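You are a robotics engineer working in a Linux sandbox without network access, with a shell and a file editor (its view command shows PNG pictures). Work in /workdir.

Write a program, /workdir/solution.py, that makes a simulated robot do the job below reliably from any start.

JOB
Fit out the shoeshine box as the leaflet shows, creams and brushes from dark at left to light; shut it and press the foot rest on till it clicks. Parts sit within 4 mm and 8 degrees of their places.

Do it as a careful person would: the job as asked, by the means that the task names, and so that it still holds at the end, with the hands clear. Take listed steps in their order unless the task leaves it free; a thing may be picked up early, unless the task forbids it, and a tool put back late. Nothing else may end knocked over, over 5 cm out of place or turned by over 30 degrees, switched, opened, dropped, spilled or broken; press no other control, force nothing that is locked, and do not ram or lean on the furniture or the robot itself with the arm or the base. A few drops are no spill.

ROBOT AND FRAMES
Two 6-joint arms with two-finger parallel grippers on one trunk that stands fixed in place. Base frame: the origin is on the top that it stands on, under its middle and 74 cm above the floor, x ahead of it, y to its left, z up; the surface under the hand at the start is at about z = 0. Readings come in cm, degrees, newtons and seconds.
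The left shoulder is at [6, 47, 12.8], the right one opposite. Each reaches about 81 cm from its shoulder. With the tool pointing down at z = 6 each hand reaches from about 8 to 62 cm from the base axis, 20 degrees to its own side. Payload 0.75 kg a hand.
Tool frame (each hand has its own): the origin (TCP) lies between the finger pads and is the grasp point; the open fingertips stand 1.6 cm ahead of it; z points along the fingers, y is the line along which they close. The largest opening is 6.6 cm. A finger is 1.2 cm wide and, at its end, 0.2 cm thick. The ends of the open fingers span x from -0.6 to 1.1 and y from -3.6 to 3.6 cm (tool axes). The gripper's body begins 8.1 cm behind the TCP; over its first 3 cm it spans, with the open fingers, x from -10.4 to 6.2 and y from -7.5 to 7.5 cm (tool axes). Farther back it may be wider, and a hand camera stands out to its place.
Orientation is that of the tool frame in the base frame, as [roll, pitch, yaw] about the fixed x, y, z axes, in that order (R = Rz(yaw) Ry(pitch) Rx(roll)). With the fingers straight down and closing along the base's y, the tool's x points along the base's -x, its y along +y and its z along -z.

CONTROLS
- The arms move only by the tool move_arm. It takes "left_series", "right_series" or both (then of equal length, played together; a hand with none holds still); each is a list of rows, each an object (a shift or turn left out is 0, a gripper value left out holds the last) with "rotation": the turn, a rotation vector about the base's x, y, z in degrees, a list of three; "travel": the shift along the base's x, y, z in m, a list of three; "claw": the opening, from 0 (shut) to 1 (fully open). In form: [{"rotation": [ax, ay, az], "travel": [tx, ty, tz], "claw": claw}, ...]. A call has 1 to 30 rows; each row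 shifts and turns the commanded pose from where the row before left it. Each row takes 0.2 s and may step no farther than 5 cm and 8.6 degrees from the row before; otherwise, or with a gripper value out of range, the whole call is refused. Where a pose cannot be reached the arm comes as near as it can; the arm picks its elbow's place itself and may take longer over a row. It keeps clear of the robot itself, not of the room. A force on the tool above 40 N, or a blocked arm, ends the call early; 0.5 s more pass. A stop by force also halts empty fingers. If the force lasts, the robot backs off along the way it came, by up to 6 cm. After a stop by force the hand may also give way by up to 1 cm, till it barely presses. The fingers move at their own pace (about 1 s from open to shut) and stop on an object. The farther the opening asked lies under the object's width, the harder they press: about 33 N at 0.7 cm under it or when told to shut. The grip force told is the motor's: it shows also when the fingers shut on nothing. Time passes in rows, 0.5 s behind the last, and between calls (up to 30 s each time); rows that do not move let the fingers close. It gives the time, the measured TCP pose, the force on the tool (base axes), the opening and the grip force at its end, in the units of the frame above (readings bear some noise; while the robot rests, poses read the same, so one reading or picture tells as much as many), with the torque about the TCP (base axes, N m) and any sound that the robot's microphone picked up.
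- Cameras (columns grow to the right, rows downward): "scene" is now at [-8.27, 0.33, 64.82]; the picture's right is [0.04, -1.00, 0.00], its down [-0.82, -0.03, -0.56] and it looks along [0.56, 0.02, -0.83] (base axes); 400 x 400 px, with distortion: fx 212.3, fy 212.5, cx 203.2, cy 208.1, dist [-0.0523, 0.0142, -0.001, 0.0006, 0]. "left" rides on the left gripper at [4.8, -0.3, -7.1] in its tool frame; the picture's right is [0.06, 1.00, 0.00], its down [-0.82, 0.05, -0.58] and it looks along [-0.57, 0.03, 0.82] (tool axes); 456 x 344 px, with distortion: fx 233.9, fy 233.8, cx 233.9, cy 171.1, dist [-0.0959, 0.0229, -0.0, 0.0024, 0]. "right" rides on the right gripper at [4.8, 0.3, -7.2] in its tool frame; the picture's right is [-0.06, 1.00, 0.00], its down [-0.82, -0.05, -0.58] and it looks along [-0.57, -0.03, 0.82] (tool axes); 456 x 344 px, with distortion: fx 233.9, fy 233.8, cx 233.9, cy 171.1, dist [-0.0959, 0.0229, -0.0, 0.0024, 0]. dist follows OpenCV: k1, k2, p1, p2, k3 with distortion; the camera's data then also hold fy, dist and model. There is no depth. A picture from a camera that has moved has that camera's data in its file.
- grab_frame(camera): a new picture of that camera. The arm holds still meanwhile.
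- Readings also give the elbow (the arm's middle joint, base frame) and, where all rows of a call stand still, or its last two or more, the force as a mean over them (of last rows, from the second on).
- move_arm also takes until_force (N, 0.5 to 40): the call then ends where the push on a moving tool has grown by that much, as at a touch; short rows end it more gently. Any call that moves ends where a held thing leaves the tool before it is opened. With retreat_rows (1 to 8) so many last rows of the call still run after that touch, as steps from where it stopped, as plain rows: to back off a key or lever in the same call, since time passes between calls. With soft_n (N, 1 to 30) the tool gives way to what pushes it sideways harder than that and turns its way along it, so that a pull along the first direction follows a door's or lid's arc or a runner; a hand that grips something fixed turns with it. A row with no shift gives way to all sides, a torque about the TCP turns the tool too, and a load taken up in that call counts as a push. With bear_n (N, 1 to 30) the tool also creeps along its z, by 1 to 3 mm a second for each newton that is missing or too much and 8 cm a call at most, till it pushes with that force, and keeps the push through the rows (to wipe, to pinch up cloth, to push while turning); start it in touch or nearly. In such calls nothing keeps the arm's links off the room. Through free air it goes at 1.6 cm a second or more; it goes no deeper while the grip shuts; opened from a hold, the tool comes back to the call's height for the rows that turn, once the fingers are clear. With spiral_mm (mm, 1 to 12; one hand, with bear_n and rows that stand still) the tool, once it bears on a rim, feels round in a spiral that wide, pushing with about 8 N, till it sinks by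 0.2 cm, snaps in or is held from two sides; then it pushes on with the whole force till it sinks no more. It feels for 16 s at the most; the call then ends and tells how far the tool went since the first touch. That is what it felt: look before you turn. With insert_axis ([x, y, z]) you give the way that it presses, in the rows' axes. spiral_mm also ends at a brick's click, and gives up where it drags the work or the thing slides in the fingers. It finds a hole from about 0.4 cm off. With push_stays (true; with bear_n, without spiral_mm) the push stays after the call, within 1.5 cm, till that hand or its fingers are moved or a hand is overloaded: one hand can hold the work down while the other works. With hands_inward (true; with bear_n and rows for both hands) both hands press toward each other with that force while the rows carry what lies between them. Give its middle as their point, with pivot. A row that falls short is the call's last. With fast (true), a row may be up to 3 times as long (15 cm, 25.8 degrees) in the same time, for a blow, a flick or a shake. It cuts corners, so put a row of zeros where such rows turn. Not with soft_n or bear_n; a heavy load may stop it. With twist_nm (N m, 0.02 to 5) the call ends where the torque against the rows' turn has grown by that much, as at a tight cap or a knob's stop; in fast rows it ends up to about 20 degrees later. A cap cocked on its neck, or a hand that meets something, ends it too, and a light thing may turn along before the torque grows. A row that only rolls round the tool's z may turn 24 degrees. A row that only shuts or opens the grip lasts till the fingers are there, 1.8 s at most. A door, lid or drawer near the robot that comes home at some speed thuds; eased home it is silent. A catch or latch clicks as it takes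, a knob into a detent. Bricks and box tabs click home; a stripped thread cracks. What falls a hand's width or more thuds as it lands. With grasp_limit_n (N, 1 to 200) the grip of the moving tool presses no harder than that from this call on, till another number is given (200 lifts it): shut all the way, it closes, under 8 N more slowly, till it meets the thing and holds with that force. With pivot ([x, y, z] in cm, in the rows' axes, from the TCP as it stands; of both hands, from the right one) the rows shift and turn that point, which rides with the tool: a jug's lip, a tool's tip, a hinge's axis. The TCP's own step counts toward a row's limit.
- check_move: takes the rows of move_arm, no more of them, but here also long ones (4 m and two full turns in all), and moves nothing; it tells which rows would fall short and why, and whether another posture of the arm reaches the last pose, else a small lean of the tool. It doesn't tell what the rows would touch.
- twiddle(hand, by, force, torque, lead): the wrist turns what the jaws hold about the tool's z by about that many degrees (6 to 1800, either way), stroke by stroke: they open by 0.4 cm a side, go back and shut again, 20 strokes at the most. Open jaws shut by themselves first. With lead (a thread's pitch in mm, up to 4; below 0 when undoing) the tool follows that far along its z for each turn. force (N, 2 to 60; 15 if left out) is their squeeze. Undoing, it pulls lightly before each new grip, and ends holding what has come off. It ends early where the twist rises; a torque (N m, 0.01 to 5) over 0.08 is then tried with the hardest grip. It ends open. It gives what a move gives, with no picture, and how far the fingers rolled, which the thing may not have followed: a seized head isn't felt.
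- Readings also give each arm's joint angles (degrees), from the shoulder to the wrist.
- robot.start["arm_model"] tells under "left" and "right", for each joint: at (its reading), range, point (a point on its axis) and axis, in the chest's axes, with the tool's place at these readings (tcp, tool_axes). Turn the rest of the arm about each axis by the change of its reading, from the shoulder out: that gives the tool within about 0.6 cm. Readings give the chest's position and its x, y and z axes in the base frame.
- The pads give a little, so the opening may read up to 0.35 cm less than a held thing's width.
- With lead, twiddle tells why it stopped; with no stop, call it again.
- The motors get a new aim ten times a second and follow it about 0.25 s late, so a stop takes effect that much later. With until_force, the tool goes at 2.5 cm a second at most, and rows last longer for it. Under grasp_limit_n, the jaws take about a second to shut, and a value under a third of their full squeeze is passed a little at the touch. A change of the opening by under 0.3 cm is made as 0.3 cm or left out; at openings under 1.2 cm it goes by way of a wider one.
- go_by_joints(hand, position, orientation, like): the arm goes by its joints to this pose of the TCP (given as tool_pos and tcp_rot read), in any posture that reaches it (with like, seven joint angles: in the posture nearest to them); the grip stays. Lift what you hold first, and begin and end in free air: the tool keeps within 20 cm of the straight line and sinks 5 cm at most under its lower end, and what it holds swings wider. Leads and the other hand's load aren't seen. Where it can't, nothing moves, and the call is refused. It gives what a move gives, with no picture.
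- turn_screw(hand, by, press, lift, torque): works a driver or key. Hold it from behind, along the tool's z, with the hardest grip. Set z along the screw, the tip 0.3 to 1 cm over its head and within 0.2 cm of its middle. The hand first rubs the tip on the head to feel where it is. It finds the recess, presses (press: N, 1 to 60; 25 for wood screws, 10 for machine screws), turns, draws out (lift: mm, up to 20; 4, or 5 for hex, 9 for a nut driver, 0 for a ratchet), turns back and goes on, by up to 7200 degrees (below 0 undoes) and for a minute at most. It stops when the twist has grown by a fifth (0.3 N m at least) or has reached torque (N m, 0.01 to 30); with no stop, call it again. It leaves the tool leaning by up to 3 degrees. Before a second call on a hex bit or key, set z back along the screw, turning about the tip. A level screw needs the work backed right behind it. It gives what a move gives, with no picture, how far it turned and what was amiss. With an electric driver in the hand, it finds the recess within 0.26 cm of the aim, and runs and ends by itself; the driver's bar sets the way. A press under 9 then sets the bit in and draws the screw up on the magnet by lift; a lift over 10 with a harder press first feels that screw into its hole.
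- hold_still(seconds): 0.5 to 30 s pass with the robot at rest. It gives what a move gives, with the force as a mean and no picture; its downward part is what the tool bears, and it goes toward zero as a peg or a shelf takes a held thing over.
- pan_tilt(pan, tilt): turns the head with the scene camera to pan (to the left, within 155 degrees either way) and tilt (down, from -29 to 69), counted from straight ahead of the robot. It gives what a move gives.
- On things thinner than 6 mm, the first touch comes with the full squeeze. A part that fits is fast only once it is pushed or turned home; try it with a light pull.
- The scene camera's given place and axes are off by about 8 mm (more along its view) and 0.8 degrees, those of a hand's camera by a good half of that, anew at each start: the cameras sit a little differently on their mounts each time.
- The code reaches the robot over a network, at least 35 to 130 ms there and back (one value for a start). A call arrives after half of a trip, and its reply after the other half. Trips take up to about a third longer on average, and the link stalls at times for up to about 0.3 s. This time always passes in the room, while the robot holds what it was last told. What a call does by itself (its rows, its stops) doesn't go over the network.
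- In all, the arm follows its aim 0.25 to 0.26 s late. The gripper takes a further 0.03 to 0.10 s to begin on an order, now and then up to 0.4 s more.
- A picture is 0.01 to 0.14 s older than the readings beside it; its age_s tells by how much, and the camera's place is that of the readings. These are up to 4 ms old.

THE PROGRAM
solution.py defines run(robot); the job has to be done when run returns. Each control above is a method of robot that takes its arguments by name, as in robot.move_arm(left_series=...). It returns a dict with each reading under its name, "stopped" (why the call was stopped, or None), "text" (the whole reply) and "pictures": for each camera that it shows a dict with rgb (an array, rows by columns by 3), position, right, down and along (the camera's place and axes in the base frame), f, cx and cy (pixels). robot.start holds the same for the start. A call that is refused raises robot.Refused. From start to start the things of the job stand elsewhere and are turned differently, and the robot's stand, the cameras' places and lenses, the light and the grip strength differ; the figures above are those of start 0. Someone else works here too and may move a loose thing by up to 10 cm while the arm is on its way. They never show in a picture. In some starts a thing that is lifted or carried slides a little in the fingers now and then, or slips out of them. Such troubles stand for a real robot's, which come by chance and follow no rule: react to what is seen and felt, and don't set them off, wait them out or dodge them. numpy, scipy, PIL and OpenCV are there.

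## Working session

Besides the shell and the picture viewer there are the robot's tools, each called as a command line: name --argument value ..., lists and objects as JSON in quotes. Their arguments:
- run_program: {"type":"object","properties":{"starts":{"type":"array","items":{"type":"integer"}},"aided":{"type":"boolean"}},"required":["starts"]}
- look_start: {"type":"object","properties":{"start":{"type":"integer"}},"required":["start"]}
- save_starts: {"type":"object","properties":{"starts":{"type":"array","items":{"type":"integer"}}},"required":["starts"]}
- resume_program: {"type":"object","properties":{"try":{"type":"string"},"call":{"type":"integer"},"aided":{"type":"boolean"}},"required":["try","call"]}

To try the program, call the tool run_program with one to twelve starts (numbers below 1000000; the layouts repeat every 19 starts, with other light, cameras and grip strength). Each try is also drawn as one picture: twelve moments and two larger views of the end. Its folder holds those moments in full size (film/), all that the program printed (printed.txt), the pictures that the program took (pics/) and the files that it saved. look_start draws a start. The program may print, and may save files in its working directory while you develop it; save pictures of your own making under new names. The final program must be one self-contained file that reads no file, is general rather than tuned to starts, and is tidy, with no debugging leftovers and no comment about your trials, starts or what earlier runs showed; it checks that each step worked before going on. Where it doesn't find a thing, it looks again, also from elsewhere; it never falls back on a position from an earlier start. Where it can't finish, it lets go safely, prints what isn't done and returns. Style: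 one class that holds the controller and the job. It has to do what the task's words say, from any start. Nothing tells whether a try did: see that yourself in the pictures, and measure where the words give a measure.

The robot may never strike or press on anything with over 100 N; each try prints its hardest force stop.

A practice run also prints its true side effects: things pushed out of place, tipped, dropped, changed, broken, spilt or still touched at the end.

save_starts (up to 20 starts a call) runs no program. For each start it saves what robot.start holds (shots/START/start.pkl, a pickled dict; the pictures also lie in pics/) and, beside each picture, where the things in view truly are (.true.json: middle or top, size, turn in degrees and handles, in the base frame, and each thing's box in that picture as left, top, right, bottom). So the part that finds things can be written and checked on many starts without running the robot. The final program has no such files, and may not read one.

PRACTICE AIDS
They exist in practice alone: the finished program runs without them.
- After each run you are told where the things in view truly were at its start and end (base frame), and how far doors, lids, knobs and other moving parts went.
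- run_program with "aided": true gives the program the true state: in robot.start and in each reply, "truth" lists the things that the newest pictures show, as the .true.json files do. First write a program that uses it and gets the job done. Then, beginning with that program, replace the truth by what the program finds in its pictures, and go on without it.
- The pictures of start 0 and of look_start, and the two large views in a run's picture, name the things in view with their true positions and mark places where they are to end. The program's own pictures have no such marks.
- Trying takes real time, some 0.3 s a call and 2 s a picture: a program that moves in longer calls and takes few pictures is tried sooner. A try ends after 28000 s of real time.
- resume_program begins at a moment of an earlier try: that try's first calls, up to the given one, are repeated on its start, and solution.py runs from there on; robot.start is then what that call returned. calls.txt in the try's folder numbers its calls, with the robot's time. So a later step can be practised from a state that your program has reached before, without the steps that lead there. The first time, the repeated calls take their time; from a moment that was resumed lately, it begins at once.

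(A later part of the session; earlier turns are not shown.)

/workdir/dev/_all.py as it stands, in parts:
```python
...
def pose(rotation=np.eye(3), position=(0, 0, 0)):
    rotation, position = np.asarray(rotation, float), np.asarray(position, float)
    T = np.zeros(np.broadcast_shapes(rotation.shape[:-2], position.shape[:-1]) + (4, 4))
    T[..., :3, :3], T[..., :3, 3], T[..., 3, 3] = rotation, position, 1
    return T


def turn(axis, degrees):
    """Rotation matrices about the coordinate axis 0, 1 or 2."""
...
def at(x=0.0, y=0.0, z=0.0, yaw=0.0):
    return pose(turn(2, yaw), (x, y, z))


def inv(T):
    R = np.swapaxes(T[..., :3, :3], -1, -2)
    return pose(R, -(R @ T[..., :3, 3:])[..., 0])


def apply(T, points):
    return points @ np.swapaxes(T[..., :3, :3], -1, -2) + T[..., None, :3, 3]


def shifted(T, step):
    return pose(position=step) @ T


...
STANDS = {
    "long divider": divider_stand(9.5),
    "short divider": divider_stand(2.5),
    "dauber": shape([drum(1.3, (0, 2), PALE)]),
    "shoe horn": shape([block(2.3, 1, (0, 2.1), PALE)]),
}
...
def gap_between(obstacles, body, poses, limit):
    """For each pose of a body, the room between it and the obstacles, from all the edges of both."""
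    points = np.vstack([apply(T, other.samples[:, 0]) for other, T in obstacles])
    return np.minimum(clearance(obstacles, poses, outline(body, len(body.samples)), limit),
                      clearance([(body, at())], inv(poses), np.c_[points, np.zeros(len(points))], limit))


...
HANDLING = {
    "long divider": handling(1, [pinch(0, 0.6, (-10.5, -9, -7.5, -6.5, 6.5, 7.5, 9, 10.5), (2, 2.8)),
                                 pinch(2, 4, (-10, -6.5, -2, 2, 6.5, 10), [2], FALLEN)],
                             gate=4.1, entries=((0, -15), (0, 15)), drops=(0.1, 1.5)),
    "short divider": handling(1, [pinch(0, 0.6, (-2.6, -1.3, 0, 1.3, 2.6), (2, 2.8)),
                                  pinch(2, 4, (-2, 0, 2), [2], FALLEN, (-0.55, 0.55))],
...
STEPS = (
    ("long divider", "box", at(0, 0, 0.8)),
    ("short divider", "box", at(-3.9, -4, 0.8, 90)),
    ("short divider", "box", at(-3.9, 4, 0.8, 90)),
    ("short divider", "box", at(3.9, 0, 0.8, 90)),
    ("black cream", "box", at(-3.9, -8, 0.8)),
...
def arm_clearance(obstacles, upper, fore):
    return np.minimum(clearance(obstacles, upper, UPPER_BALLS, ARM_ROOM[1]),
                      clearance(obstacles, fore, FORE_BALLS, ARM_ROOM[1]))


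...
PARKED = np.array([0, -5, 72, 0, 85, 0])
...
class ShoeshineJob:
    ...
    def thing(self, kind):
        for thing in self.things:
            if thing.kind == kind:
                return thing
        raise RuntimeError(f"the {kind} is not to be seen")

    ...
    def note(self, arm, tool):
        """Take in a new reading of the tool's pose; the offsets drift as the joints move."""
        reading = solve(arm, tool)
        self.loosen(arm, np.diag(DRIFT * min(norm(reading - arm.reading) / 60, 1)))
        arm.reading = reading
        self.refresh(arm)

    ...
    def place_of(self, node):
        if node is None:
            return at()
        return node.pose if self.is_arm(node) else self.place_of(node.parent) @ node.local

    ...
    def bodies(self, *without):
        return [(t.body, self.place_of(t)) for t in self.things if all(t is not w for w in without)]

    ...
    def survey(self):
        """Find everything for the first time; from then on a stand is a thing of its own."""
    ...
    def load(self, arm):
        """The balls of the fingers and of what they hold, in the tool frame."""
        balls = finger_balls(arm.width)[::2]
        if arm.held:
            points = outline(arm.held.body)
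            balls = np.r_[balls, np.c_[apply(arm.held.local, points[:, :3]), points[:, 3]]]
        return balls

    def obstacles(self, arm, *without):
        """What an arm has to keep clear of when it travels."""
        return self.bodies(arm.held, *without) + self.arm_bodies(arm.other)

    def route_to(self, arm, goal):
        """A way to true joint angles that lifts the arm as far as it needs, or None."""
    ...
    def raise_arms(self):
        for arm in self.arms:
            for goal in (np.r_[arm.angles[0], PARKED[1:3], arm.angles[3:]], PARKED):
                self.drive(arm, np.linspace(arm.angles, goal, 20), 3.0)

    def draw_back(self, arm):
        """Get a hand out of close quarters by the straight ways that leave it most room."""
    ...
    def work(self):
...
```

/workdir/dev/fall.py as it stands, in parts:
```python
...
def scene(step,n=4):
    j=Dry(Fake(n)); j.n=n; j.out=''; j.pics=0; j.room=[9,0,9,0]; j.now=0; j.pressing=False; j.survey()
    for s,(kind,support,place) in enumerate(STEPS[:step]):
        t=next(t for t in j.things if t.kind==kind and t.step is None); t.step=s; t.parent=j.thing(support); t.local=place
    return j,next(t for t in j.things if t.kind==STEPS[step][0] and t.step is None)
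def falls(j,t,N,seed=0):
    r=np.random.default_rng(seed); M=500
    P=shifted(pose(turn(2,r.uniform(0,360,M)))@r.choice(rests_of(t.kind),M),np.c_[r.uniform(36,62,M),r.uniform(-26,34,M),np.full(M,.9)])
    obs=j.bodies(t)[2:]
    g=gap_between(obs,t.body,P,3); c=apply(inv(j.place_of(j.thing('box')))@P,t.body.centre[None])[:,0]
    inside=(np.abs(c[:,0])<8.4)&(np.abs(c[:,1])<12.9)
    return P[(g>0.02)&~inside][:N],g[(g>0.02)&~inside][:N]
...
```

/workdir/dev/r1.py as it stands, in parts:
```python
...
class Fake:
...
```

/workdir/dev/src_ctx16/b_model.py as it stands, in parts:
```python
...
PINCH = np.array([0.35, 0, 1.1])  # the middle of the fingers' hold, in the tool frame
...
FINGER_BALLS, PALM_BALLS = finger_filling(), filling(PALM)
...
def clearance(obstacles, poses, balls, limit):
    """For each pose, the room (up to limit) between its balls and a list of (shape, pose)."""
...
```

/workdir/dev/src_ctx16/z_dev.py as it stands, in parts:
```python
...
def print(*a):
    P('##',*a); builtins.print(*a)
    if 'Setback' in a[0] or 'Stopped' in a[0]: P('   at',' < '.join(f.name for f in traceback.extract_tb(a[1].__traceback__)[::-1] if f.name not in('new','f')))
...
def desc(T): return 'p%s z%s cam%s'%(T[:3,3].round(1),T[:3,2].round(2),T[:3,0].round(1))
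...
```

View /workdir/pics/m.png

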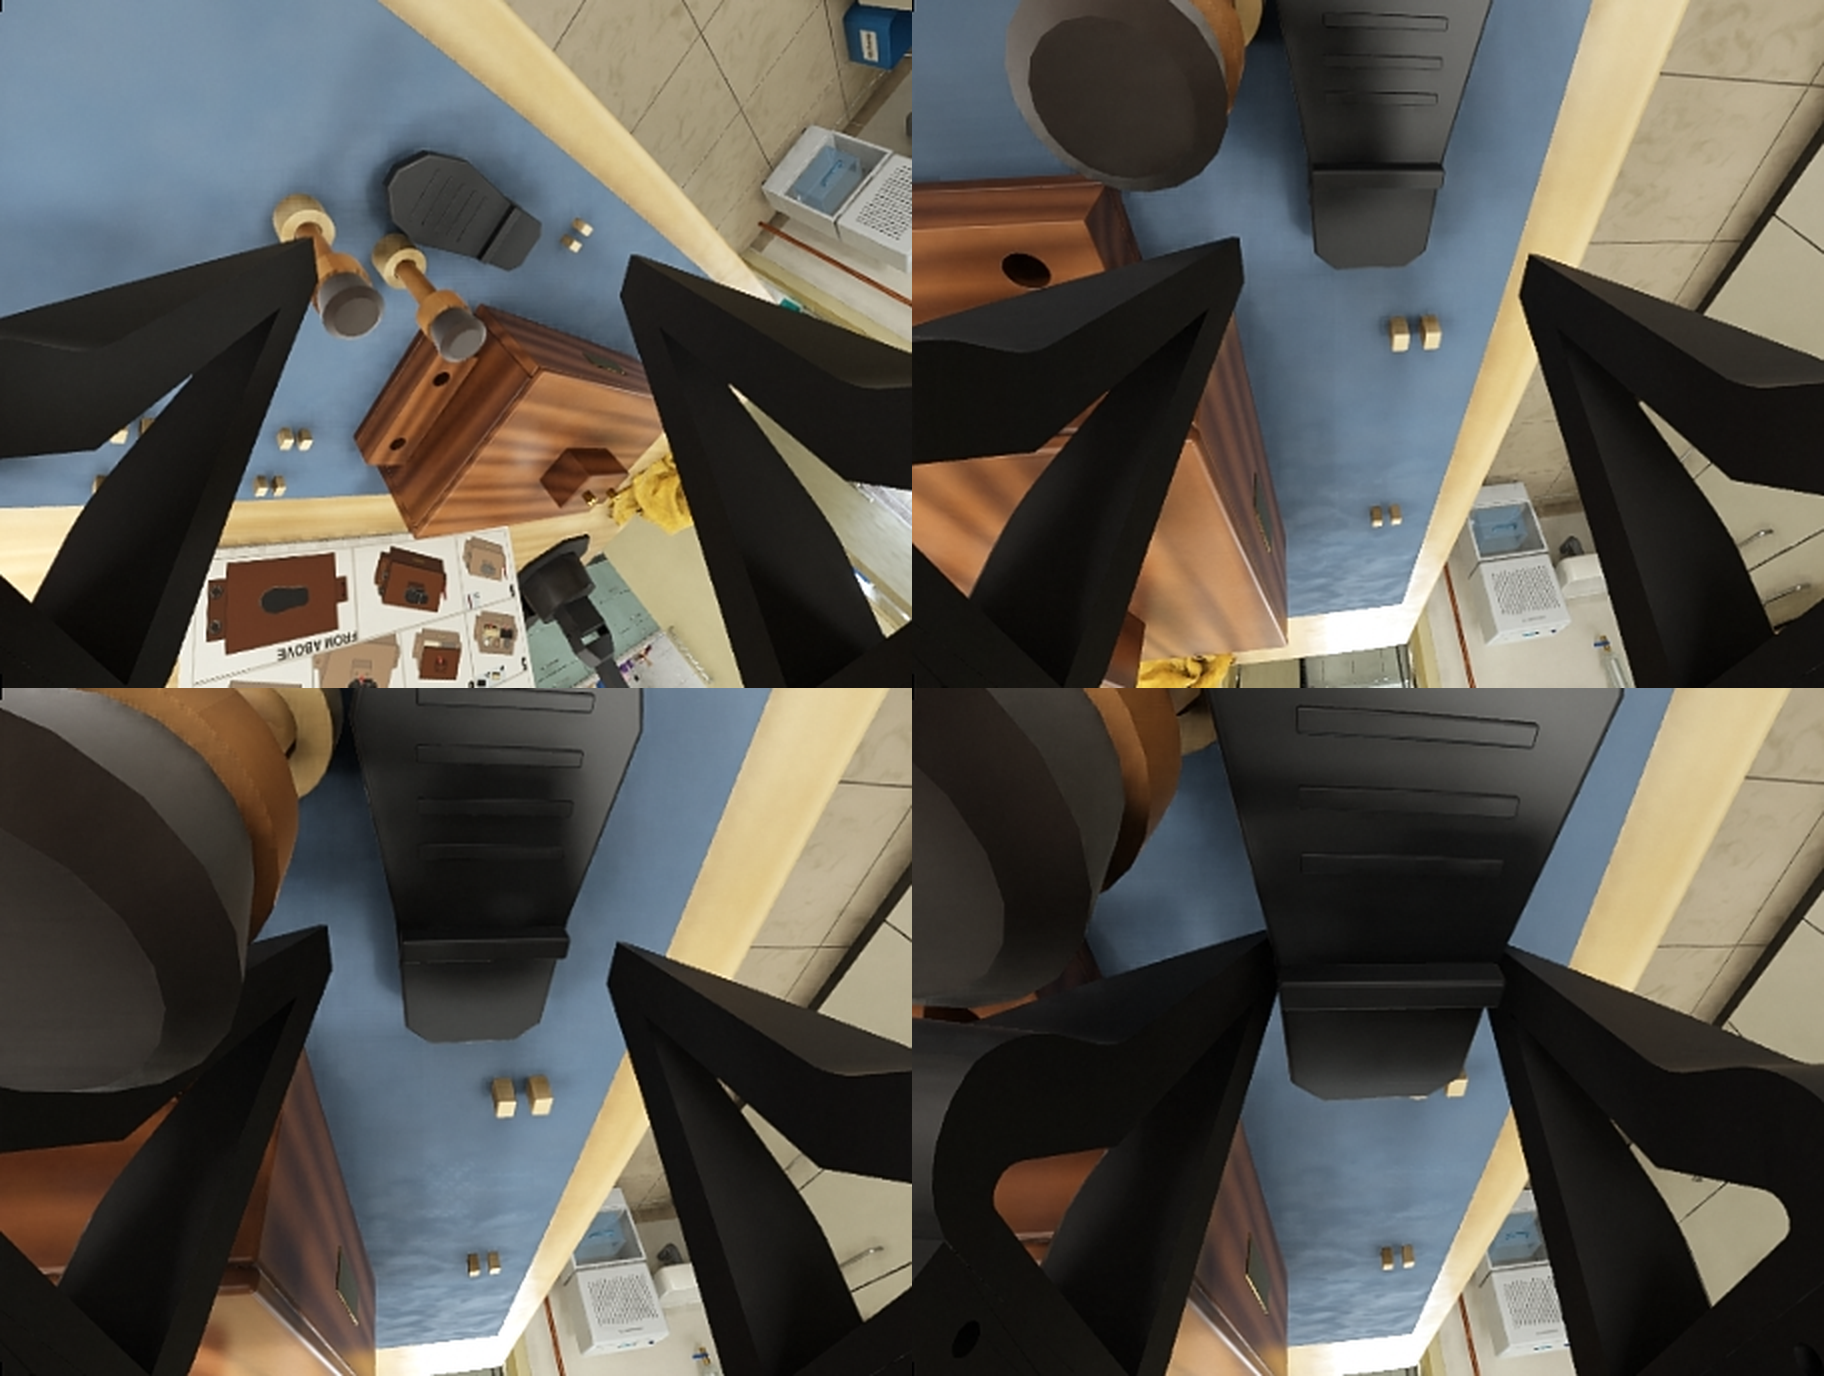

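```bash
cd /workdir && cat > dev/n1.py <<'E'
__name__='x'
exec(open('/workdir/dev/fall.py').read())
j,t=scene(10,142%19)
arm=j.arms[0]
c=json.load(open('/workdir/runs/054_start142/pics/589_left.json'))
C=pose(np.array([c['right'],c['down'],c['along']]).T,c['position'])
T0=C@inv(arm.mount)
j.raise_arms()
r=np.random.default_rng(0)
for k in range(12):
    T=shifted(T0,np.array([.6,0,-1.0])+r.normal(size=3)*.4)
    j.robot.T['left']=T; j.note(arm,T); arm.command=arm.reading; arm.width=j.robot.w['left']=arm.grip_width=3.9
    P=at(0,0,0,5); P=shifted(P,apply(T,PINCH)[0]-apply(P,np.array([0,-2.2,1.1]))[0])
    t.parent=arm; arm.held=t; t.local=inv(T)@P
    obs=j.obstacles(arm); load=j.load(arm)
    print(desc(T),arm.angles.round(),'palm %.2f load %.2f arm %.2f'%(clearance(obs,T,PALM_BALLS,4),clearance(obs,T,load,4),arm_clearance(obs,arm.upper_pose,arm.fore_pose)), 'park',j.route_to(arm,PARKED+np.clip(arm.angles,-60,60)*(0,0,0,.5,0,1)) is not None,end=' ')
    j.draw_back(arm); print('drawn',(arm.pose-T)[:3,3].round(1),'park',j.route_to(arm,PARKED+np.clip(arm.angles,-60,60)*(0,0,0,.5,0,1)) is not None)
E
python3 dev/n1.py; sed -n 1,140p src/b_model.py
```

```text
p[60.9 16.1  5.6] z[ 0.11 -0.23 -0.97] [-27.  60.  25.  -9.  83.  64.] palm 2.57 load 0.44 arm 3.00 park True drawn [-0. -0. -0.] park True
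p[60.9 15.9  5.5] z[ 0.11 -0.23 -0.97] [-27.  61.  25.  -9.  83.  64.] palm 2.52 load 0.57 arm 3.00 park True drawn [ 0. -0. -0.] park True
p[61.4 16.5  5.1] z[ 0.11 -0.23 -0.97] [-26.  62.  23.  -9.  83.  65.] palm 1.85 load -0.04 arm 3.00 park True drawn [ 0. -0. -0.] park True
p[60.4 15.9  5.4] z[ 0.11 -0.23 -0.97] [-27.  57.  31.  -9.  80.  64.] palm 2.32 load 0.36 arm 3.00 park True drawn [-0. -0. -0.] park True
p[59.9 16.1  4.9] z[ 0.11 -0.23 -0.97] [-27.  55.  36.  -9.  77.  65.] palm 1.74 load -0.14 arm 3.00 park True drawn [-0. -0. -0.] park True
p[60.6 15.9  5.3] z[ 0.11 -0.23 -0.97] [-27.  58.  29.  -9.  80.  64.] palm 2.26 load 0.48 arm 3.00 park True drawn [-0. -0. -0.] park True
p[61.  16.6  5.3] z[ 0.11 -0.23 -0.97] [-26.  59.  28.  -9.  81.  65.] palm 2.16 load -0.05 arm 3.00 park True drawn [-4.1  4.7 11.9] park True
p[61.4 15.9  5.5] z[ 0.11 -0.23 -0.97] [-27.  67.  11.  -9.  90.  63.] palm 2.39 load 0.60 arm 3.00 park True drawn [-0.  0. -0.] park True
p[61.2 16.2  5.1] z[ 0.11 -0.23 -0.97] [-26.  62.  23.  -9.  83.  65.] palm 1.95 load 0.32 arm 3.00 park True drawn [ 0. -0. -0.] park True
p[60.5 16.   5.5] z[ 0.11 -0.23 -0.97] [-27.  58.  30.  -9.  80.  64.] palm 2.44 load 0.51 arm 3.00 park True drawn [-0. -0. -0.] park True
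p[60.5 16.1  5.3] z[ 0.11 -0.23 -0.97] [-27.  58.  31.  -9.  80.  65.] palm 2.30 load 0.40 arm 3.00 park True drawn [-0. -0. -0.] park True
p[61.1 16.2  5.5] z[ 0.11 -0.23 -0.97] [-26.  61.  24.  -9.  83.  65.] palm 2.39 load 0.30 arm 3.00 park True drawn [ 0. -0. -0.] park True


# ------------------------------------------------------------ solid models

(BLUE, TABLE, WOOD, PALE, BLACK, BROWN, WHITE, CREAM, GREY, RED, ORANGE, BRASS,
 CARD, HOLE, ROBOT) = range(15)
UNKNOWN = -1
BOARD_TOP = 0.9


def solid(corners, colour, form="hull", step=0.4):
    """A convex body: its planes, and samples of its edges with both face normals."""
    corners = np.array(corners, float)
    hull = ConvexHull(corners)
    planes, face = np.unique(np.round(hull.equations, 5) + 0.0, axis=0, return_inverse=True)
    normals, samples = planes[face.ravel(), :3], []
    for i, (triangle, neighbours) in enumerate(zip(hull.simplices, hull.neighbors)):
        for k, j in enumerate(neighbours):
            if j > i and normals[i] @ normals[j] < 0.9999:
                a, b = corners[np.delete(triangle, k)]
                count = max(1, round(norm(b - a) / step))
                samples += [(a + (b - a) * (n + 0.5) / count, unit(b - a), normals[i], normals[j])
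                            for n in range(count)]
    low, high = corners.min(0), corners.max(0)
    return SimpleNamespace(planes=planes, samples=np.array(samples), colour=colour, form=form,
                           triangles=corners[hull.simplices], normals=normals,
                           centre=(low + high) / 2, half=(high - low) / 2,
                           radius=norm(corners - (low + high) / 2).max())


def span(a):
    return (-a, a) if np.isscalar(a) else a


def spots(xs, ys, zs):
    return [(x, y, z) for x in xs for y in ys for z in zs]


def block(x, y, z, colour, step=0.4):
    return solid(spots(span(x), span(y), span(z)), colour, "block", step)


def drum(radius, z, colour, x=0.0, y=0.0, bevels=(0.0, 0.0)):
    low, high = bevels
    rings = [(radius - low, z[0]), (radius, z[0] + low), (radius, z[1] - high), (radius - high, z[1])]
    corners = [(x + r * np.cos(a), y + r * np.sin(a), h)
               for a in np.radians(range(0, 360, 15)) for r, h in rings]
    return solid(corners, colour, "drum")


def shape(solids, painted=()):
    """A rigid body of several solids; painted ones are seen but have no bulk."""
    low = np.min([s.centre - s.half for s in solids], 0)
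    high = np.max([s.centre + s.half for s in solids], 0)
    seen = [*solids, *painted]
    return SimpleNamespace(solids=solids, seen=seen, samples=np.vstack([s.samples for s in seen]),
                           corners=np.unique(np.vstack([s.triangles for s in solids]).reshape(-1, 3), axis=0),
                           centre=(low + high) / 2, half=(high - low) / 2)


def ribs(x, y, z, along):
    """The two ribs of a groove for a divider that runs along x or y."""
    sides = (np.array([-0.85, -0.35]), np.array([0.35, 0.85]))
    if along == "x":
        return [block(x, y + side, z, PALE) for side in sides]
    return [block(x + side, y, z, PALE) for side in sides]


def box_shape():
    z, rib = (0.8, 7.4), (0.8, 4.8)
    return shape(
        [block(8.4, 12.9, (0, 0.8), WOOD), block((-8.4, -7.5), 12.9, z, WOOD),
         block((7.5, 8.4), 12.9, z, WOOD), block(7.5, (-12.9, -12), z, WOOD),
         block(7.5, (12, 12.9), z, WOOD), block(2.8, (-15.9, -12.9), (0, 4), WOOD),
         block(5.5, (12.9, 16.5), (0, 3), WOOD),
         *ribs(0, (-12, -11.3), rib, "y"), *ribs(0, (11.3, 12), rib, "y"),
         *ribs((6.8, 7.5), 0, rib, "x"), *ribs((-7.5, -6.8), 4, rib, "x"),
         *ribs((-7.5, -6.8), -4, rib, "x")],
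        [block(1.6, (-15.15, -14.55), (3.9, 4.01), HOLE),
         *(drum(0.65, (2.9, 3.01), HOLE, x, 14.9) for x in (-3.2, 3.2))])


def jar_shape(colour):
    return shape([drum(2.29, (0, 0.9), colour, bevels=(0.12, 0)), drum(2.32, (0.9, 3.0), PALE),
                  drum(2.29, (3.0, 3.7), colour), drum(2.35, (3.7, 5.2), colour, bevels=(0, 0.1))])


def brush_shape(colour, bristles):
    bulges = 0.45 * unit(np.array(spots(*[(-1, 0, 1)] * 3)))
    back = (np.array(spots((-1.55, 1.55), (-4.55, 4.55), (2.22, 2.95)))[:, None] + bulges).reshape(-1, 3)
    tufts = spots(span(1.6), span(4.32), (0, 1.77)) + spots(span(1.42), span(4.5), (0, 1.77))
    return shape([solid(back, colour, "block"), solid(tufts, bristles, "block")])


def foot_shape():
    outline = ((1.2, -5.65), (1.76, -5.1), (2.55, 2.4), (1.94, 4.56), (0.63, 5.65))
    plate = [(s * x, y, z) for s in (-1, 1) for x, y in outline for z in (1.6, 2.1)]
    return shape([block(2, (-3.6, 3.35), (0, 1.6), GREY), solid(plate, GREY),
                  block(1.9, (-2.25, -1.75), (2.1, 2.7), GREY)])


def horn_shape():
    outline = ((1.5, 0), (1.5, 2.9), (0.89, 9.9), (0.38, 10.5))
    return shape([solid([(s * x, y, z) for s in (-1, 1) for y in (-0.2, 0.2)
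                         for x, z in outline], RED)])


def leaflet_shape():
    sheet = apply(pose(turn(1, -28), (8.7, 0, 0.2)),
                  np.array([(x, y, z) for x in span(0.2) for y in span(21) for z in (0, 29.7)]))
    struts = [[(x, y + d, z) for x, z in ((8.5, 0.3), (-7.5, 0.3), (-1.8, 19.5)) for d in (-0.15, 0.15)]
              for y in (-12.5, 12.5)]
    return shape([solid(sheet, CARD, "slab", step=1), block(9.65, 21, (0, 0.3), CARD, step=1),
                  *(solid(strut, CARD, step=1) for strut in struts)])


def divider_stand(at_y):
    return shape([block(x, (y - 0.5, y + 0.5), (0, 1.1), PALE)
                  for x in ((-1.02, -0.35), (0.35, 1.02)) for y in (-at_y, at_y)])


SHAPES = {
    "table": shape([block((-12, 69), 72, (-3, 0), TABLE, step=50)]),
    "board": shape([block(16.5, 43, (0, BOARD_TOP), BLUE, step=1)]),
    "leaflet": leaflet_shape(),
    "box": box_shape(),
    "lid": shape([block(8.4, 12.9, (0.55, 1.25), WOOD), block(7.4, 11.9, (0, 0.55), WOOD),
                  block(2, 3.45, (1.25, 4.45), WOOD),
                  *(drum(0.37, (4.45, 5.5), BRASS, 0, y, (0, 0.1)) for y in (-2, 2))]),
    "long divider": shape([block(0.3, 11.9, (0, 4), PALE), *ribs((0.3, 1), 0, (0, 3.9), "x"),
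                           *ribs((-1, -0.3), 4, (0, 3.9), "x"),
                           *ribs((-1, -0.3), -4, (0, 3.9), "x")]),
    "short divider": shape([block(0.3, 3.5, (0, 4), PALE)]),
    "black cream": jar_shape(BLACK),
    "brown cream": jar_shape(BROWN),
    "white cream": jar_shape(WHITE),
    "black brush": brush_shape(BLACK, BLACK),
    "cream brush": brush_shape(CREAM, PALE),
    "foot rest": foot_shape(),
    "dauber": shape([drum(0.6, (0, 6.2), ORANGE), drum(1.24, (6.23, 7.52), ORANGE),
```

```bash
cd /workdir; time python3 dev/dry.py 3; sed -n 140,261p src/b_model.py; grep -h "not where it was" runs/0[3-5]*/printed.txt | sort | uniq -c
```

```text
3  0:RL(5.2) 1:LRLR(8.0) 2:L(0.5 d1.5) 3:LR(5.6 d1.5) 4:LRLR(8.5) 5:L(0.8) 6:L(0.8) 7:LR(4.7 d0.7) 8:L(1.4 d0.7) 9:RR(0.0) 10:L(2.1) 11:L(0.2) 12:L(0.2) 13:LR(3.9) | arm 2.7@5 palm 1.2@3 t 795 pics 182 cpu 41
    "dauber": shape([drum(0.6, (0, 6.2), ORANGE), drum(1.24, (6.23, 7.52), ORANGE),
                     drum(1.19, (7.52, 9.1), GREY, bevels=(0, 0.22))]),
    "shoe horn": horn_shape(),
}
STANDS = {
    "long divider": divider_stand(9.5),
    "short divider": divider_stand(2.5),
    "dauber": shape([drum(1.3, (0, 2), PALE)]),
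    "shoe horn": shape([block(2.3, 1, (0, 2.1), PALE)]),
}
# Room that is left alone: over the board while things on it are unknown, and the table beside it.
OVER_BOARD = shape([block(16.5, 43, (0, 11.5), UNKNOWN, step=50)])
BESIDE_BOARD = shape([block(25, y, (0, 7), UNKNOWN, step=50) for y in ((-80, -49), (49, 80))])

# Sections of a finger: z, the range in x, and the range in y from its tip's pad outward.
FINGER = np.array([(1.6, -0.11, 0.89, 0.0, 0.15), (-4.4, -2.3, 2.1, 0.62, 2.75),
                   (-8.1, -2.3, 2.1, 0.3, 2.2)])
PINCH = np.array([0.35, 0, 1.1])  # the middle of the fingers' hold, in the tool frame
TIP = np.array([0.39, 0, 1.6])
WIDEST = 6.61
PALM = (((-2, 2), (-7.5, 7.5), (-10.3, -8.1)), ((-10.4, -2), (-2.4, 2.4), (-13, -8.3)),
        ((2, 6.2), (-1.6, 1.6), (-11, -8.3)), ((-3, 3), (-3, 3), (-22, -10.3)))
UPPER_ARM = (((-2.3, 2.3), (-3, 3), (5, 32.3)), ((1, 8.2), (-5, 5), (27.7, 32.3)))
FOREARM = (((0, 30), (-2.7, 2.7), (-2.5, 2.5)), ((-1.5, 7), (-5.2, 5.2), (-1.6, 1.6)))


@lru_cache(maxsize=256)
def fingers_shape(width, grown=0.0, sections=3):
    """The fingers at an opening, in the tool frame."""
    sections = FINGER[:sections] + grown * np.array([1, -1, 1, -1, 1])
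    fingers = [solid([(x, side * (width / 2 + y), z) for z, *s in sections for x in s[:2] for y in s[2:]],
                     ROBOT, step=0.25) for side in (-1, 1)]
    knuckles = [block((0, 2.75), side * (width / 2 + np.array([1, 4.5])), (-7, -4.05), ROBOT) for side in (-1, 1)]
    return shape(fingers, knuckles if grown else ())


@lru_cache(maxsize=16)
def link_shape(blocks, grown=0.0):
    return shape([block(*(np.add(side, (-grown, grown)) for side in sides), ROBOT, step=50)
                  for sides in blocks])


def filling(blocks):
    """Balls (x, y, z, radius) that fill some blocks, with small ones along their edges."""
    balls = []
    for sides in blocks:
        low, high = np.array(sides, float).T
        radius = (high - low).min() / 2
        axes = [np.linspace(a + radius, b - radius, max(2, int((b - a) / radius / 1.3 + 0.3)))
                if b - a > 2.6 * radius else [(a + b) / 2] for a, b in zip(low, high)]
        balls += [(*centre, 1.1 * radius) for centre in spots(*axes)]
        core = block(*np.add(sides, (0.6, -0.6)), ROBOT, step=3)
        balls += [(*centre, 0.8) for centre in core.samples[:, 0]]
    return np.array(balls)


def finger_filling():
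    """Balls along the finger on the +y side, its pad at y = 0."""
    balls = []
    for z in (1.5, 1.1, 0.6, 0.1, -0.5, -1.1, -1.8, -2.6, -3.5, -4.4, -5.6, -7):
        x0, x1, y0, y1 = (np.interp(-z, -FINGER[:, 0], column) for column in FINGER[:, 1:].T)
        radius = (y1 - y0) / 2
        balls += [(x, y0 + radius, z, radius) for x in np.linspace(x0 + radius, x1 - radius, 3)]
        balls += [(x, y1 - 0.08, z, 0.08) for x in (x0 + 0.08, x1 - 0.08)]
    return np.array(balls)


FINGER_BALLS, PALM_BALLS = finger_filling(), filling(PALM)
UPPER_BALLS, FORE_BALLS = filling(UPPER_ARM), filling(FOREARM)


def finger_balls(width):
    """The balls of both fingers, one set for each opening given."""
    finger = FINGER_BALLS + np.asarray(width)[..., None, None] * (0, 0.5, 0, 0)
    return np.concatenate([finger, finger * (1, -1, 1, 1)], -2)


def outline(body, count=120):
    """Some points on a body's edges, as balls of no size."""
    points = body.samples[::max(1, len(body.samples) // count), 0]
    return np.c_[points, np.zeros(len(points))]


def distance(body, points):
    """Signed distance of points from a solid; for a hull, a lower bound of it."""
    if body.form in ("hull", "slab"):
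        d = points @ body.planes[:, :3].T + body.planes[:, 3]
    else:
        d = np.abs(points - body.centre) - body.half
    if body.form == "hull":
        return d.max(-1)
    if body.form == "drum":
        d = np.c_[norm(points[:, :2] - body.centre[:2]) - body.half[0], d[:, 2]]
    return norm(np.maximum(d, 0)) + np.minimum(d.max(-1), 0)


def clearance(obstacles, poses, balls, limit):
    """For each pose, the room (up to limit) between its balls and a list of (shape, pose)."""
    centres = apply(poses, balls[..., :3])
    points = centres.reshape(-1, 3)
    radii = np.broadcast_to(balls[..., 3], centres.shape[:-1]).ravel()
    room = np.full(len(points), float(limit))
    columns, reach = np.ascontiguousarray(points.T), radii + limit
    for body, T in obstacles:
        centre, half = apply(T, body.centre)[0], np.abs(T[:3, :3]) @ body.half
        near = np.nonzero(np.abs(columns[2] - centre[2]) < half[2] + reach)[0]
        for k in (1, 0):
            near = near[np.abs(columns[k, near] - centre[k]) < half[k] + reach[near]]
        local, size, far = (points[near] - T[:3, 3]) @ T[:3, :3], radii[near], reach[near]
        for part in body.solids if len(near) else ():
            k = part.half.argmin()
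            close = np.nonzero(np.abs(local[:, k] - part.centre[k]) < part.half[k] + far)[0]
            gap = distance(part, local[close]) - size[close]
            room[near[close]] = np.minimum(room[near[close]], gap)
    return room.reshape(centres.shape[:-1]).min(-1)


def gap_between(obstacles, body, poses, limit):
    """For each pose of a body, the room between it and the obstacles, from all the edges of both."""
    points = np.vstack([apply(T, other.samples[:, 0]) for other, T in obstacles])
    return np.minimum(clearance(obstacles, poses, outline(body, len(body.samples)), limit),
                      clearance([(body, at())], inv(poses), np.c_[points, np.zeros(len(points))], limit))
      1 Setback: not where it was: black brush
      4 Setback: not where it was: black cream
      4 Setback: not where it was: brown cream
      1 Setback: not where it was: foot rest
      2 Setback: not where it was: lid
      1 Setback: not where it was: short divider
      4 Setback: not where it was: white cream
real	0m42.107s
user	0m53.812s
sys	0m1.670s
```

```bash
cd /workdir && cat > dev/fuzz.py <<'E'
# fuzz.py MODE STEPS SEEDS(a-b): planning only. MODE m = target moved, f = target fallen, a = any part moved and the whole job
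__name__='x'
exec(open('/workdir/dev/fall.py').read())
_p=print
def print(*a):
    if V: _p(*a)
    if 'Setback' in a[0]: j.out+='['+str(a[1])[:34]+']'
class Stop(Exception): pass
class Fz(Dry):
    def do_step(s,step):
        if step>s.last: raise Stop
        super().do_step(step)
def prepare(step,n):
    j=Fz(Fake(n)); j.n=n; j.out=''; j.pics=0; j.room=[9,0,9,0]; j.now=0; j.pressing=False; j.raise_arms(); j.survey()
    for s,(kind,support,place) in enumerate(STEPS[:step]):
        t=next(t for t in j.things if t.kind==kind and t.step is None); t.step=s; t.parent=j.thing(support); t.local=place; j.done.add(s)
    j.inspections=[]
    return j
def move(j,t,r):
    M=300; d=r.uniform(2,10,M); a=r.uniform(0,2*np.pi,M)
    P=shifted(t.local@pose(turn(2,r.uniform(-20,20,M))),np.c_[d*np.cos(a),d*np.sin(a),0*d])
    c=apply(inv(j.place_of(j.thing('board')))@P,t.body.centre[None])[:,0]
    g=gap_between(j.bodies(t)[2:],t.body,P,3); ok=(g>.4)&(np.abs(c[:,0])<15)&(np.abs(c[:,1])<41.5)
    k=np.nonzero(ok)[0][0]; t.local=P[k]; return g[k]
mode=sys.argv[1]; a,b=map(int,sys.argv[3].split('-'))
for step in map(int,sys.argv[2].split(',')):
  for seed in range(a,b+1):
    r=np.random.default_rng([seed,step]); j=prepare(step,seed%19); t0=time.time()
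    loose=[t for t in j.things if t.step is None and t.kind in HANDLING]
    if mode=='a':
        t=[t for t in loose if t.kind not in STANDS]; t=t[r.integers(len(t))]; j.last=13
    else: t=[t for t in loose if t.kind==STEPS[step][0]][-1]; j.last=max(s for s,x in enumerate(STEPS) if x[0]==t.kind)
    if mode=='f':
        P,g=falls(j,t,1,seed*100+step); t.local,g=P[0],g[0]
    else: g=move(j,t,r)
    c=apply(t.local,t.body.centre)[0]; info='%s %d %d %s c%s z%s gap %.1f'%(mode,step,seed,t.kind,c.round(1),t.local[:3,2].round(1),g)
    try: j.work()
    except Stop: pass
    ok=j.done>=set(range(j.last+1))
    _p('OK  ' if ok else 'FAIL',info,j.out if not ok or '[' in j.out or mode!='a' else '','| arm %.1f@%d palm %.1f@%d'%tuple(j.room),'%.0fs'%(time.time()-t0),flush=True)
E
export OMP_NUM_THREADS=1 OPENBLAS_NUM_THREADS=1; mkdir -p fz; (timeout 560 python3 dev/fuzz.py m 10 0-39 > fz/m10.txt 2>&1 &) ; timeout 560 python3 dev/fuzz.py m 9,7 0-19 > fz/m9.txt 2>&1; sleep 5; cut -c1-210 fz/m10.txt fz/m9.txt
```

```text
OK   m 10 0 foot rest c[62.7 27.6  2.2] z[0. 0. 1.] gap 2.3  10:L(4.5) | arm 3.0@10 palm 1.4@10 1s
OK   m 10 1 foot rest c[64.3 31.4  2.2] z[0. 0. 1.] gap 3.0  10:L(1.5) | arm 3.0@10 palm 1.4@10 1s
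FAIL m 10 2 foot rest c[61.3 24.   2.2] z[0. 0. 1.] gap 0.5  10:[no way to get the foot rest to its] 10:[no way to get the foot rest to its] 10:[no way to get the foot rest to its] 10:[no way to get the foot re
FAIL m 10 3 foot rest c[60.2 16.4  2.2] z[0. 0. 1.] gap 0.8  10:[no way to get the foot rest to its] 10:[no way to get the foot rest to its] 10:[no way to get the foot rest to its] 10:[no way to get the foot re
OK   m 10 4 foot rest c[63.7 31.8  2.2] z[0. 0. 1.] gap 3.0  10:L(1.7) | arm 3.0@10 palm 1.4@10 1s
OK   m 10 5 foot rest c[65.  26.1  2.2] z[0. 0. 1.] gap 3.0  10:L(1.8) | arm 3.0@10 palm 3.0@10 1s
OK   m 10 6 foot rest c[64.9 29.5  2.2] z[0. 0. 1.] gap 3.0  10:L(4.8) | arm 3.0@10 palm 1.4@10 1s
FAIL m 10 7 foot rest c[64.  15.9  2.2] z[0. 0. 1.] gap 1.2  10:[no way to get the foot rest to its] 10:[no way to get the foot rest to its] 10:[no way to get the foot rest to its] 10:[no way to get the foot re
OK   m 10 8 foot rest c[64.  20.   2.2] z[0. 0. 1.] gap 3.0  10:L(5.5) | arm 3.0@10 palm 1.1@10 1s
OK   m 10 9 foot rest c[62.8 25.5  2.2] z[0. 0. 1.] gap 1.6  10:L(8.1) | arm 3.0@10 palm 3.0@10 1s
OK   m 10 10 foot rest c[64.5 21.1  2.2] z[0. 0. 1.] gap 3.0  10:L(2.2) | arm 3.0@10 palm 1.3@10 1s
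FAIL m 10 11 foot rest c[61.1 19.8  2.2] z[0. 0. 1.] gap 0.7  10:[no way to get the foot rest to its] 10:[no way to get the foot rest to its] 10:[no way to get the foot rest to its] 10:[no way to get the foot r
FAIL m 10 12 foot rest c[60.7 22.1  2.2] z[0. 0. 1.] gap 0.6  10:[no way to get the foot rest to its] 10:[no way to get the foot rest to its] 10:[no way to get the foot rest to its] 10:[no way to get the foot r
OK   m 10 13 foot rest c[62.5 28.6  2.2] z[0. 0. 1.] gap 2.3  10:L(3.1) | arm 1.7@10 palm 1.9@10 1s
OK   m 10 14 foot rest c[64.5 29.9  2.2] z[0. 0. 1.] gap 3.0  10:L(1.5) | arm 3.0@10 palm 1.4@10 1s
OK   m 10 15 foot rest c[64.8 27.3  2.2] z[0. 0. 1.] gap 3.0  10:L(2.7) | arm 3.0@10 palm 1.4@10 1s
OK   m 10 16 foot rest c[61.5 14.7  2.2] z[0. 0. 1.] gap 0.5  10:LR(13.2) | arm 3.0@10 palm 0.8@10 2s
FAIL m 10 17 foot rest c[65.  13.6  2.2] z[0. 0. 1.] gap 0.5  10:[no way to get the foot rest to its] 10:[no way to get the foot rest to its] 10:[no way to get the foot rest to its] 10:[no way to get the foot r
FAIL m 10 18 foot rest c[63.7 19.9  2.2] z[0. 0. 1.] gap 3.0  10:[no way to get the foot rest to its] 10:[no way to get the foot rest to its] 10:[no way to get the foot rest to its] 10:[no way to get the foot r
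OK   m 10 19 foot rest c[61.6 26.6  2.2] z[0. 0. 1.] gap 1.4  10:L(1.7) | arm 3.0@10 palm 3.0@10 1s
OK   m 10 20 foot rest c[60.9 32.3  2.2] z[0. 0. 1.] gap 0.6  10:L(1.5) | arm 3.0@10 palm 1.4@10 1s
FAIL m 10 21 foot rest c[60.8 20.8  2.2] z[0. 0. 1.] gap 0.7  10:[no way to get the foot rest to its] 10:[no way to get the foot rest to its] 10:[no way to get the foot rest to its] 10:[no way to get the foot r
OK   m 10 22 foot rest c[63.2 32.5  2.2] z[0. 0. 1.] gap 3.0  10:L(1.5) | arm 3.0@10 palm 1.4@10 1s
OK   m 10 23 foot rest c[61.7 25.2  2.2] z[0. 0. 1.] gap 1.4  10:L(2.3) | arm 3.0@10 palm 1.3@10 1s
OK   m 10 24 foot rest c[62.5 27.   2.2] z[0. 0. 1.] gap 2.2  10:L(1.7) | arm 3.0@10 palm 3.0@10 1s
OK   m 10 25 foot rest c[63.6 27.9  2.2] z[0. 0. 1.] gap 3.0  10:L(1.7) | arm 3.0@10 palm 1.8@10 1s
FAIL m 10 26 foot rest c[61.9 20.5  2.2] z[0. 0. 1.] gap 1.8  10:[no way to get the foot rest to its] 10:[no way to get the foot rest to its] 10:[no way to get the foot rest to its] 10:[no way to get the foot r
OK   m 10 27 foot rest c[62.9 15.7  2.2] z[0. 0. 1.] gap 0.9  10:LL(5.4) | arm 3.0@10 palm 0.8@10 7s
OK   m 10 28 foot rest c[62.3 25.2  2.2] z[0. 0. 1.] gap 2.0  10:L(2.7) | arm 3.0@10 palm 3.0@10 1s
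OK   m 10 29 foot rest c[63.  20.6  2.2] z[0. 0. 1.] gap 2.9  10:L(3.2) | arm 3.0@10 palm 1.0@10 1s
FAIL m 10 30 foot rest c[61.9 20.9  2.2] z[0. 0. 1.] gap 1.7  10:[no way to get the foot rest to its] 10:[no way to get the foot rest to its] 10:[no way to get the foot rest to its] 10:[no way to get the foot r
OK   m 10 31 foot rest c[64.8 26.4  2.2] z[0. 0. 1.] gap 3.0  10:L(5.5) | arm 3.0@10 palm 1.4@10 1s
FAIL m 10 32 foot rest c[63.1 13.4  2.2] z[0. 0. 1.] gap 0.5  10:[no way to get the foot rest to its] 10:[no way to get the foot rest to its] 10:[no way to get the foot rest to its] 10:[no way to get the foot r
OK   m 10 33 foot rest c[64.6 21.4  2.2] z[0. 0. 1.] gap 3.0  10:L(2.1) | arm 3.0@10 palm 1.3@10 1s
FAIL m 10 34 foot rest c[63.5 18.5  2.2] z[0. 0. 1.] gap 3.0  10:[no way to get the foot rest to its] 10:[no way to get the foot rest to its] 10:[no way to get the foot rest to its] 10:[no way to get the foot r
OK   m 10 35 foot rest c[61.3 26.8  2.2] z[0. 0. 1.] gap 1.0  10:L(2.2) | arm 3.0@10 palm 3.0@10 1s
OK   m 10 36 foot rest c[64.7 19.   2.2] z[0. 0. 1.] gap 3.0  10:LR(7.1) | arm 3.0@10 palm 0.7@10 2s
OK   m 10 37 foot rest c[59.5 14.3  2.2] z[0. 0. 1.] gap 0.5  10:LR(13.1) | arm 3.0@10 palm 0.8@10 2s
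OK   m 10 38 foot rest c[62.2 26.2  2.2] z[0. 0. 1.] gap 1.2  10:L(5.3) | arm 3.0@10 palm 1.3@10 1s
OK   m 10 39 foot rest c[62.7 25.2  2.2] z[0. 0. 1.] gap 1.7  10:L(5.5) | arm 3.0@10 palm 1.3@10 1s
OK   m 9 0 lid c[ 55.  -34.6   3.6] z[0. 0. 1.] gap 3.0  9:RR(0.0) | arm 3.0@9 palm 3.0@9 5s
OK   m 9 1 lid c[ 50.6 -35.8   3.6] z[0. 0. 1.] gap 3.0  9:RR(0.0) | arm 3.0@9 palm 3.0@9 5s
OK   m 9 2 lid c[ 54.2 -34.7   3.6] z[0. 0. 1.] gap 3.0  9:RR(0.0) | arm 3.0@9 palm 3.0@9 5s
OK   m 9 3 lid c[ 60.  -27.5   3.6] z[0. 0. 1.] gap 3.0  9:RR(0.0) | arm 3.0@9 palm 3.0@9 5s
OK   m 9 4 lid c[ 46.8 -26.2   3.6] z[0. 0. 1.] gap 0.6  9:RR(0.0) | arm 3.0@9 palm 3.0@9 5s
OK   m 9 5 lid c[ 44.  -33.2   3.6] z[0. 0. 1.] gap 3.0  9:R(0.5) | arm 3.0@9 palm 3.0@9 1s
OK   m 9 6 lid c[ 53.3 -28.1   3.6] z[0. 0. 1.] gap 2.9  9:RR(0.0) | arm 3.0@9 palm 1.2@9 5s
OK   m 9 7 lid c[ 58.4 -27.6   3.6] z[0. 0. 1.] gap 3.0  9:RR(0.0) | arm 3.0@9 palm 3.0@9 5s
OK   m 9 8 lid c[ 49.1 -32.7   3.6] z[0. 0. 1.] gap 3.0  9:R(0.7) | arm 3.0@9 palm 3.0@9 1s
OK   m 9 9 lid c[ 47.3 -35.5   3.6] z[0. 0. 1.] gap 3.0  9:R(0.5) | arm 3.0@9 palm 3.0@9 1s
OK   m 9 10 lid c[ 54.8 -30.8   3.6] z[0. 0. 1.] gap 3.0  9:RR(0.0) | arm 3.0@9 palm 3.0@9 5s
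OK   m 9 11 lid c[ 48.9 -31.7   3.6] z[0. 0. 1.] gap 3.0  9:RR(0.0) | arm 3.0@9 palm 3.0@9 5s
OK   m 9 12 lid c[ 55.5 -30.4   3.6] z[0. 0. 1.] gap 3.0  9:RR(0.0) | arm 3.0@9 palm 1.2@9 5s
OK   m 9 13 lid c[ 50.2 -34.2   3.6] z[0. 0. 1.] gap 3.0  9:RR(0.0) | arm 3.0@9 palm 3.0@9 5s
OK   m 9 14 lid c[ 49.3 -27.6   3.6] z[0. 0. 1.] gap 2.1  9:RR(0.0) | arm 3.0@9 palm 1.2@9 5s
OK   m 9 15 lid c[ 53.9 -28.2   3.6] z[0. 0. 1.] gap 3.0  9:RR(0.0) | arm 3.0@9 palm 1.2@9 4s
OK   m 9 16 lid c[ 42.5 -27.5   3.6] z[0. 0. 1.] gap 2.7  9:R(0.3) | arm 3.0@9 palm 3.0@9 1s
OK   m 9 17 lid c[ 46.4 -33.6   3.6] z[0. 0. 1.] gap 3.0  9:R(0.5) | arm 3.0@9 palm 3.0@9 1s
OK   m 9 18 lid c[ 59.9 -30.    3.6] z[0. 0. 1.] gap 3.0  9:RR(0.0) | arm 3.0@9 palm 1.2@9 4s
OK   m 9 19 lid c[ 49.6 -35.7   3.6] z[0. 0. 1.] gap 3.0  9:RR(0.0) | arm 3.0@9 palm 3.0@9 5s
OK   m 7 0 black brush c[62.2 39.6  2.6] z[0. 0. 1.] gap 1.2  7:LR(5.5 d0.7) | arm 3.0@7 palm 3.0@7 4s
OK   m 7 1 black brush c[62.2 44.4  2.6] z[0. 0. 1.] gap 2.3  7:LR(4.6 d0.7) | arm 3.0@7 palm 1.5@7 3s
OK   m 7 2 black brush c[61.6 40.   2.6] z[0. 0. 1.] gap 1.5  7:LR(4.5 d0.7) | arm 3.0@7 palm 3.0@7 3s
OK   m 7 3 black brush c[63.7 44.3  2.6] z[0. 0. 1.] gap 3.0  7:LR(4.3 d0.7) | arm 3.0@7 palm 3.0@7 3s
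OK   m 7 4 black brush c[61.2 40.5  2.6] z[0. 0. 1.] gap 1.2  7:LR(4.5 d0.7) | arm 3.0@7 palm 3.0@7 3s
OK   m 7 5 black brush c[62.8 43.3  2.6] z[0. 0. 1.] gap 1.3  7:LRLR(9.3 d0.7) | arm 3.0@7 palm 3.0@7 6s
OK   m 7 6 black brush c[64.8 40.5  2.6] z[0. 0. 1.] gap 3.0  7:LR(4.3 d0.7) | arm 3.0@7 palm 3.0@7 3s
OK   m 7 7 black brush c[64.5 34.4  2.6] z[0. 0. 1.] gap 0.7  7:LR(5.3 d0.7) | arm 3.0@7 palm 2.6@7 3s
OK   m 7 8 black brush c[63.  40.8  2.6] z[0. 0. 1.] gap 2.7  7:LR(5.8 d0.7) | arm 3.0@7 palm 1.5@7 3s
OK   m 7 9 black brush c[62.5 34.5  2.6] z[0. 0. 1.] gap 0.5  7:LRLR(10.2 d0.7) | arm 3.0@7 palm 1.7@7 6s
OK   m 7 10 black brush c[64.  43.3  2.6] z[0. 0. 1.] gap 3.0  7:LR(7.4 d0.7) | arm 3.0@7 palm 3.0@7 3s
OK   m 7 11 black brush c[61.3 36.2  2.6] z[0. 0. 1.] gap 1.0  7:LR(8.7 d1.2) | arm 3.0@7 palm 3.0@7 3s
OK   m 7 12 black brush c[61.7 34.6  2.6] z[0. 0. 1.] gap 0.7  7:LR(5.6 d0.7) | arm 3.0@7 palm 3.0@7 3s
OK   m 7 13 black brush c[64.  42.   2.6] z[0. 0. 1.] gap 2.7  7:LRLR(9.4 d0.7) | arm 2.8@7 palm 3.0@7 5s
OK   m 7 14 black brush c[61.6 42.3  2.6] z[0. 0. 1.] gap 1.5  7:LR(4.3 d0.7) | arm 3.0@7 palm 3.0@7 3s
OK   m 7 15 black brush c[65.  40.5  2.6] z[0. 0. 1.] gap 3.0  7:LR(4.3 d0.7) | arm 3.0@7 palm 3.0@7 3s
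OK   m 7 16 black brush c[61.6 34.7  2.6] z[0. 0. 1.] gap 0.8  7:LR(9.2 d0.7) | arm 3.0@7 palm 1.5@7 3s
OK   m 7 17 black brush c[65.5 39.9  2.6] z[0. 0. 1.] gap 3.0  7:LRLR(10.7 d0.7) | arm 3.0@7 palm 1.9@7 5s
OK   m 7 18 black brush c[65.1 41.3  2.6] z[0. 0. 1.] gap 3.0  7:LRLR(10.5 d0.7) | arm 3.0@7 palm 3.0@7 5s
OK   m 7 19 black brush c[63.1 41.4  2.6] z[0. 0. 1.] gap 3.0  7:LR(4.7 d0.7) | arm 3.0@7 palm 1.5@7 3s
```

```bash
cd /workdir && export OMP_NUM_THREADS=1 OPENBLAS_NUM_THREADS=1; (timeout 570 python3 dev/fuzz.py m 4,5,6,8 0-29 > fz/m4.txt 2>&1 &) ; timeout 570 python3 dev/fuzz.py m 1 0-39 > fz/m1.txt 2>&1; sleep 3; for f in fz/m4.txt fz/m1.txt; do echo $f $(grep -c ^OK $f) $(grep -c ^FAIL $f); grep -E '^FAIL|\[[a-z]' $f | cut -c1-200; done
```

```text
fz/m4.txt 76 0
fz/m1.txt 40 0
```

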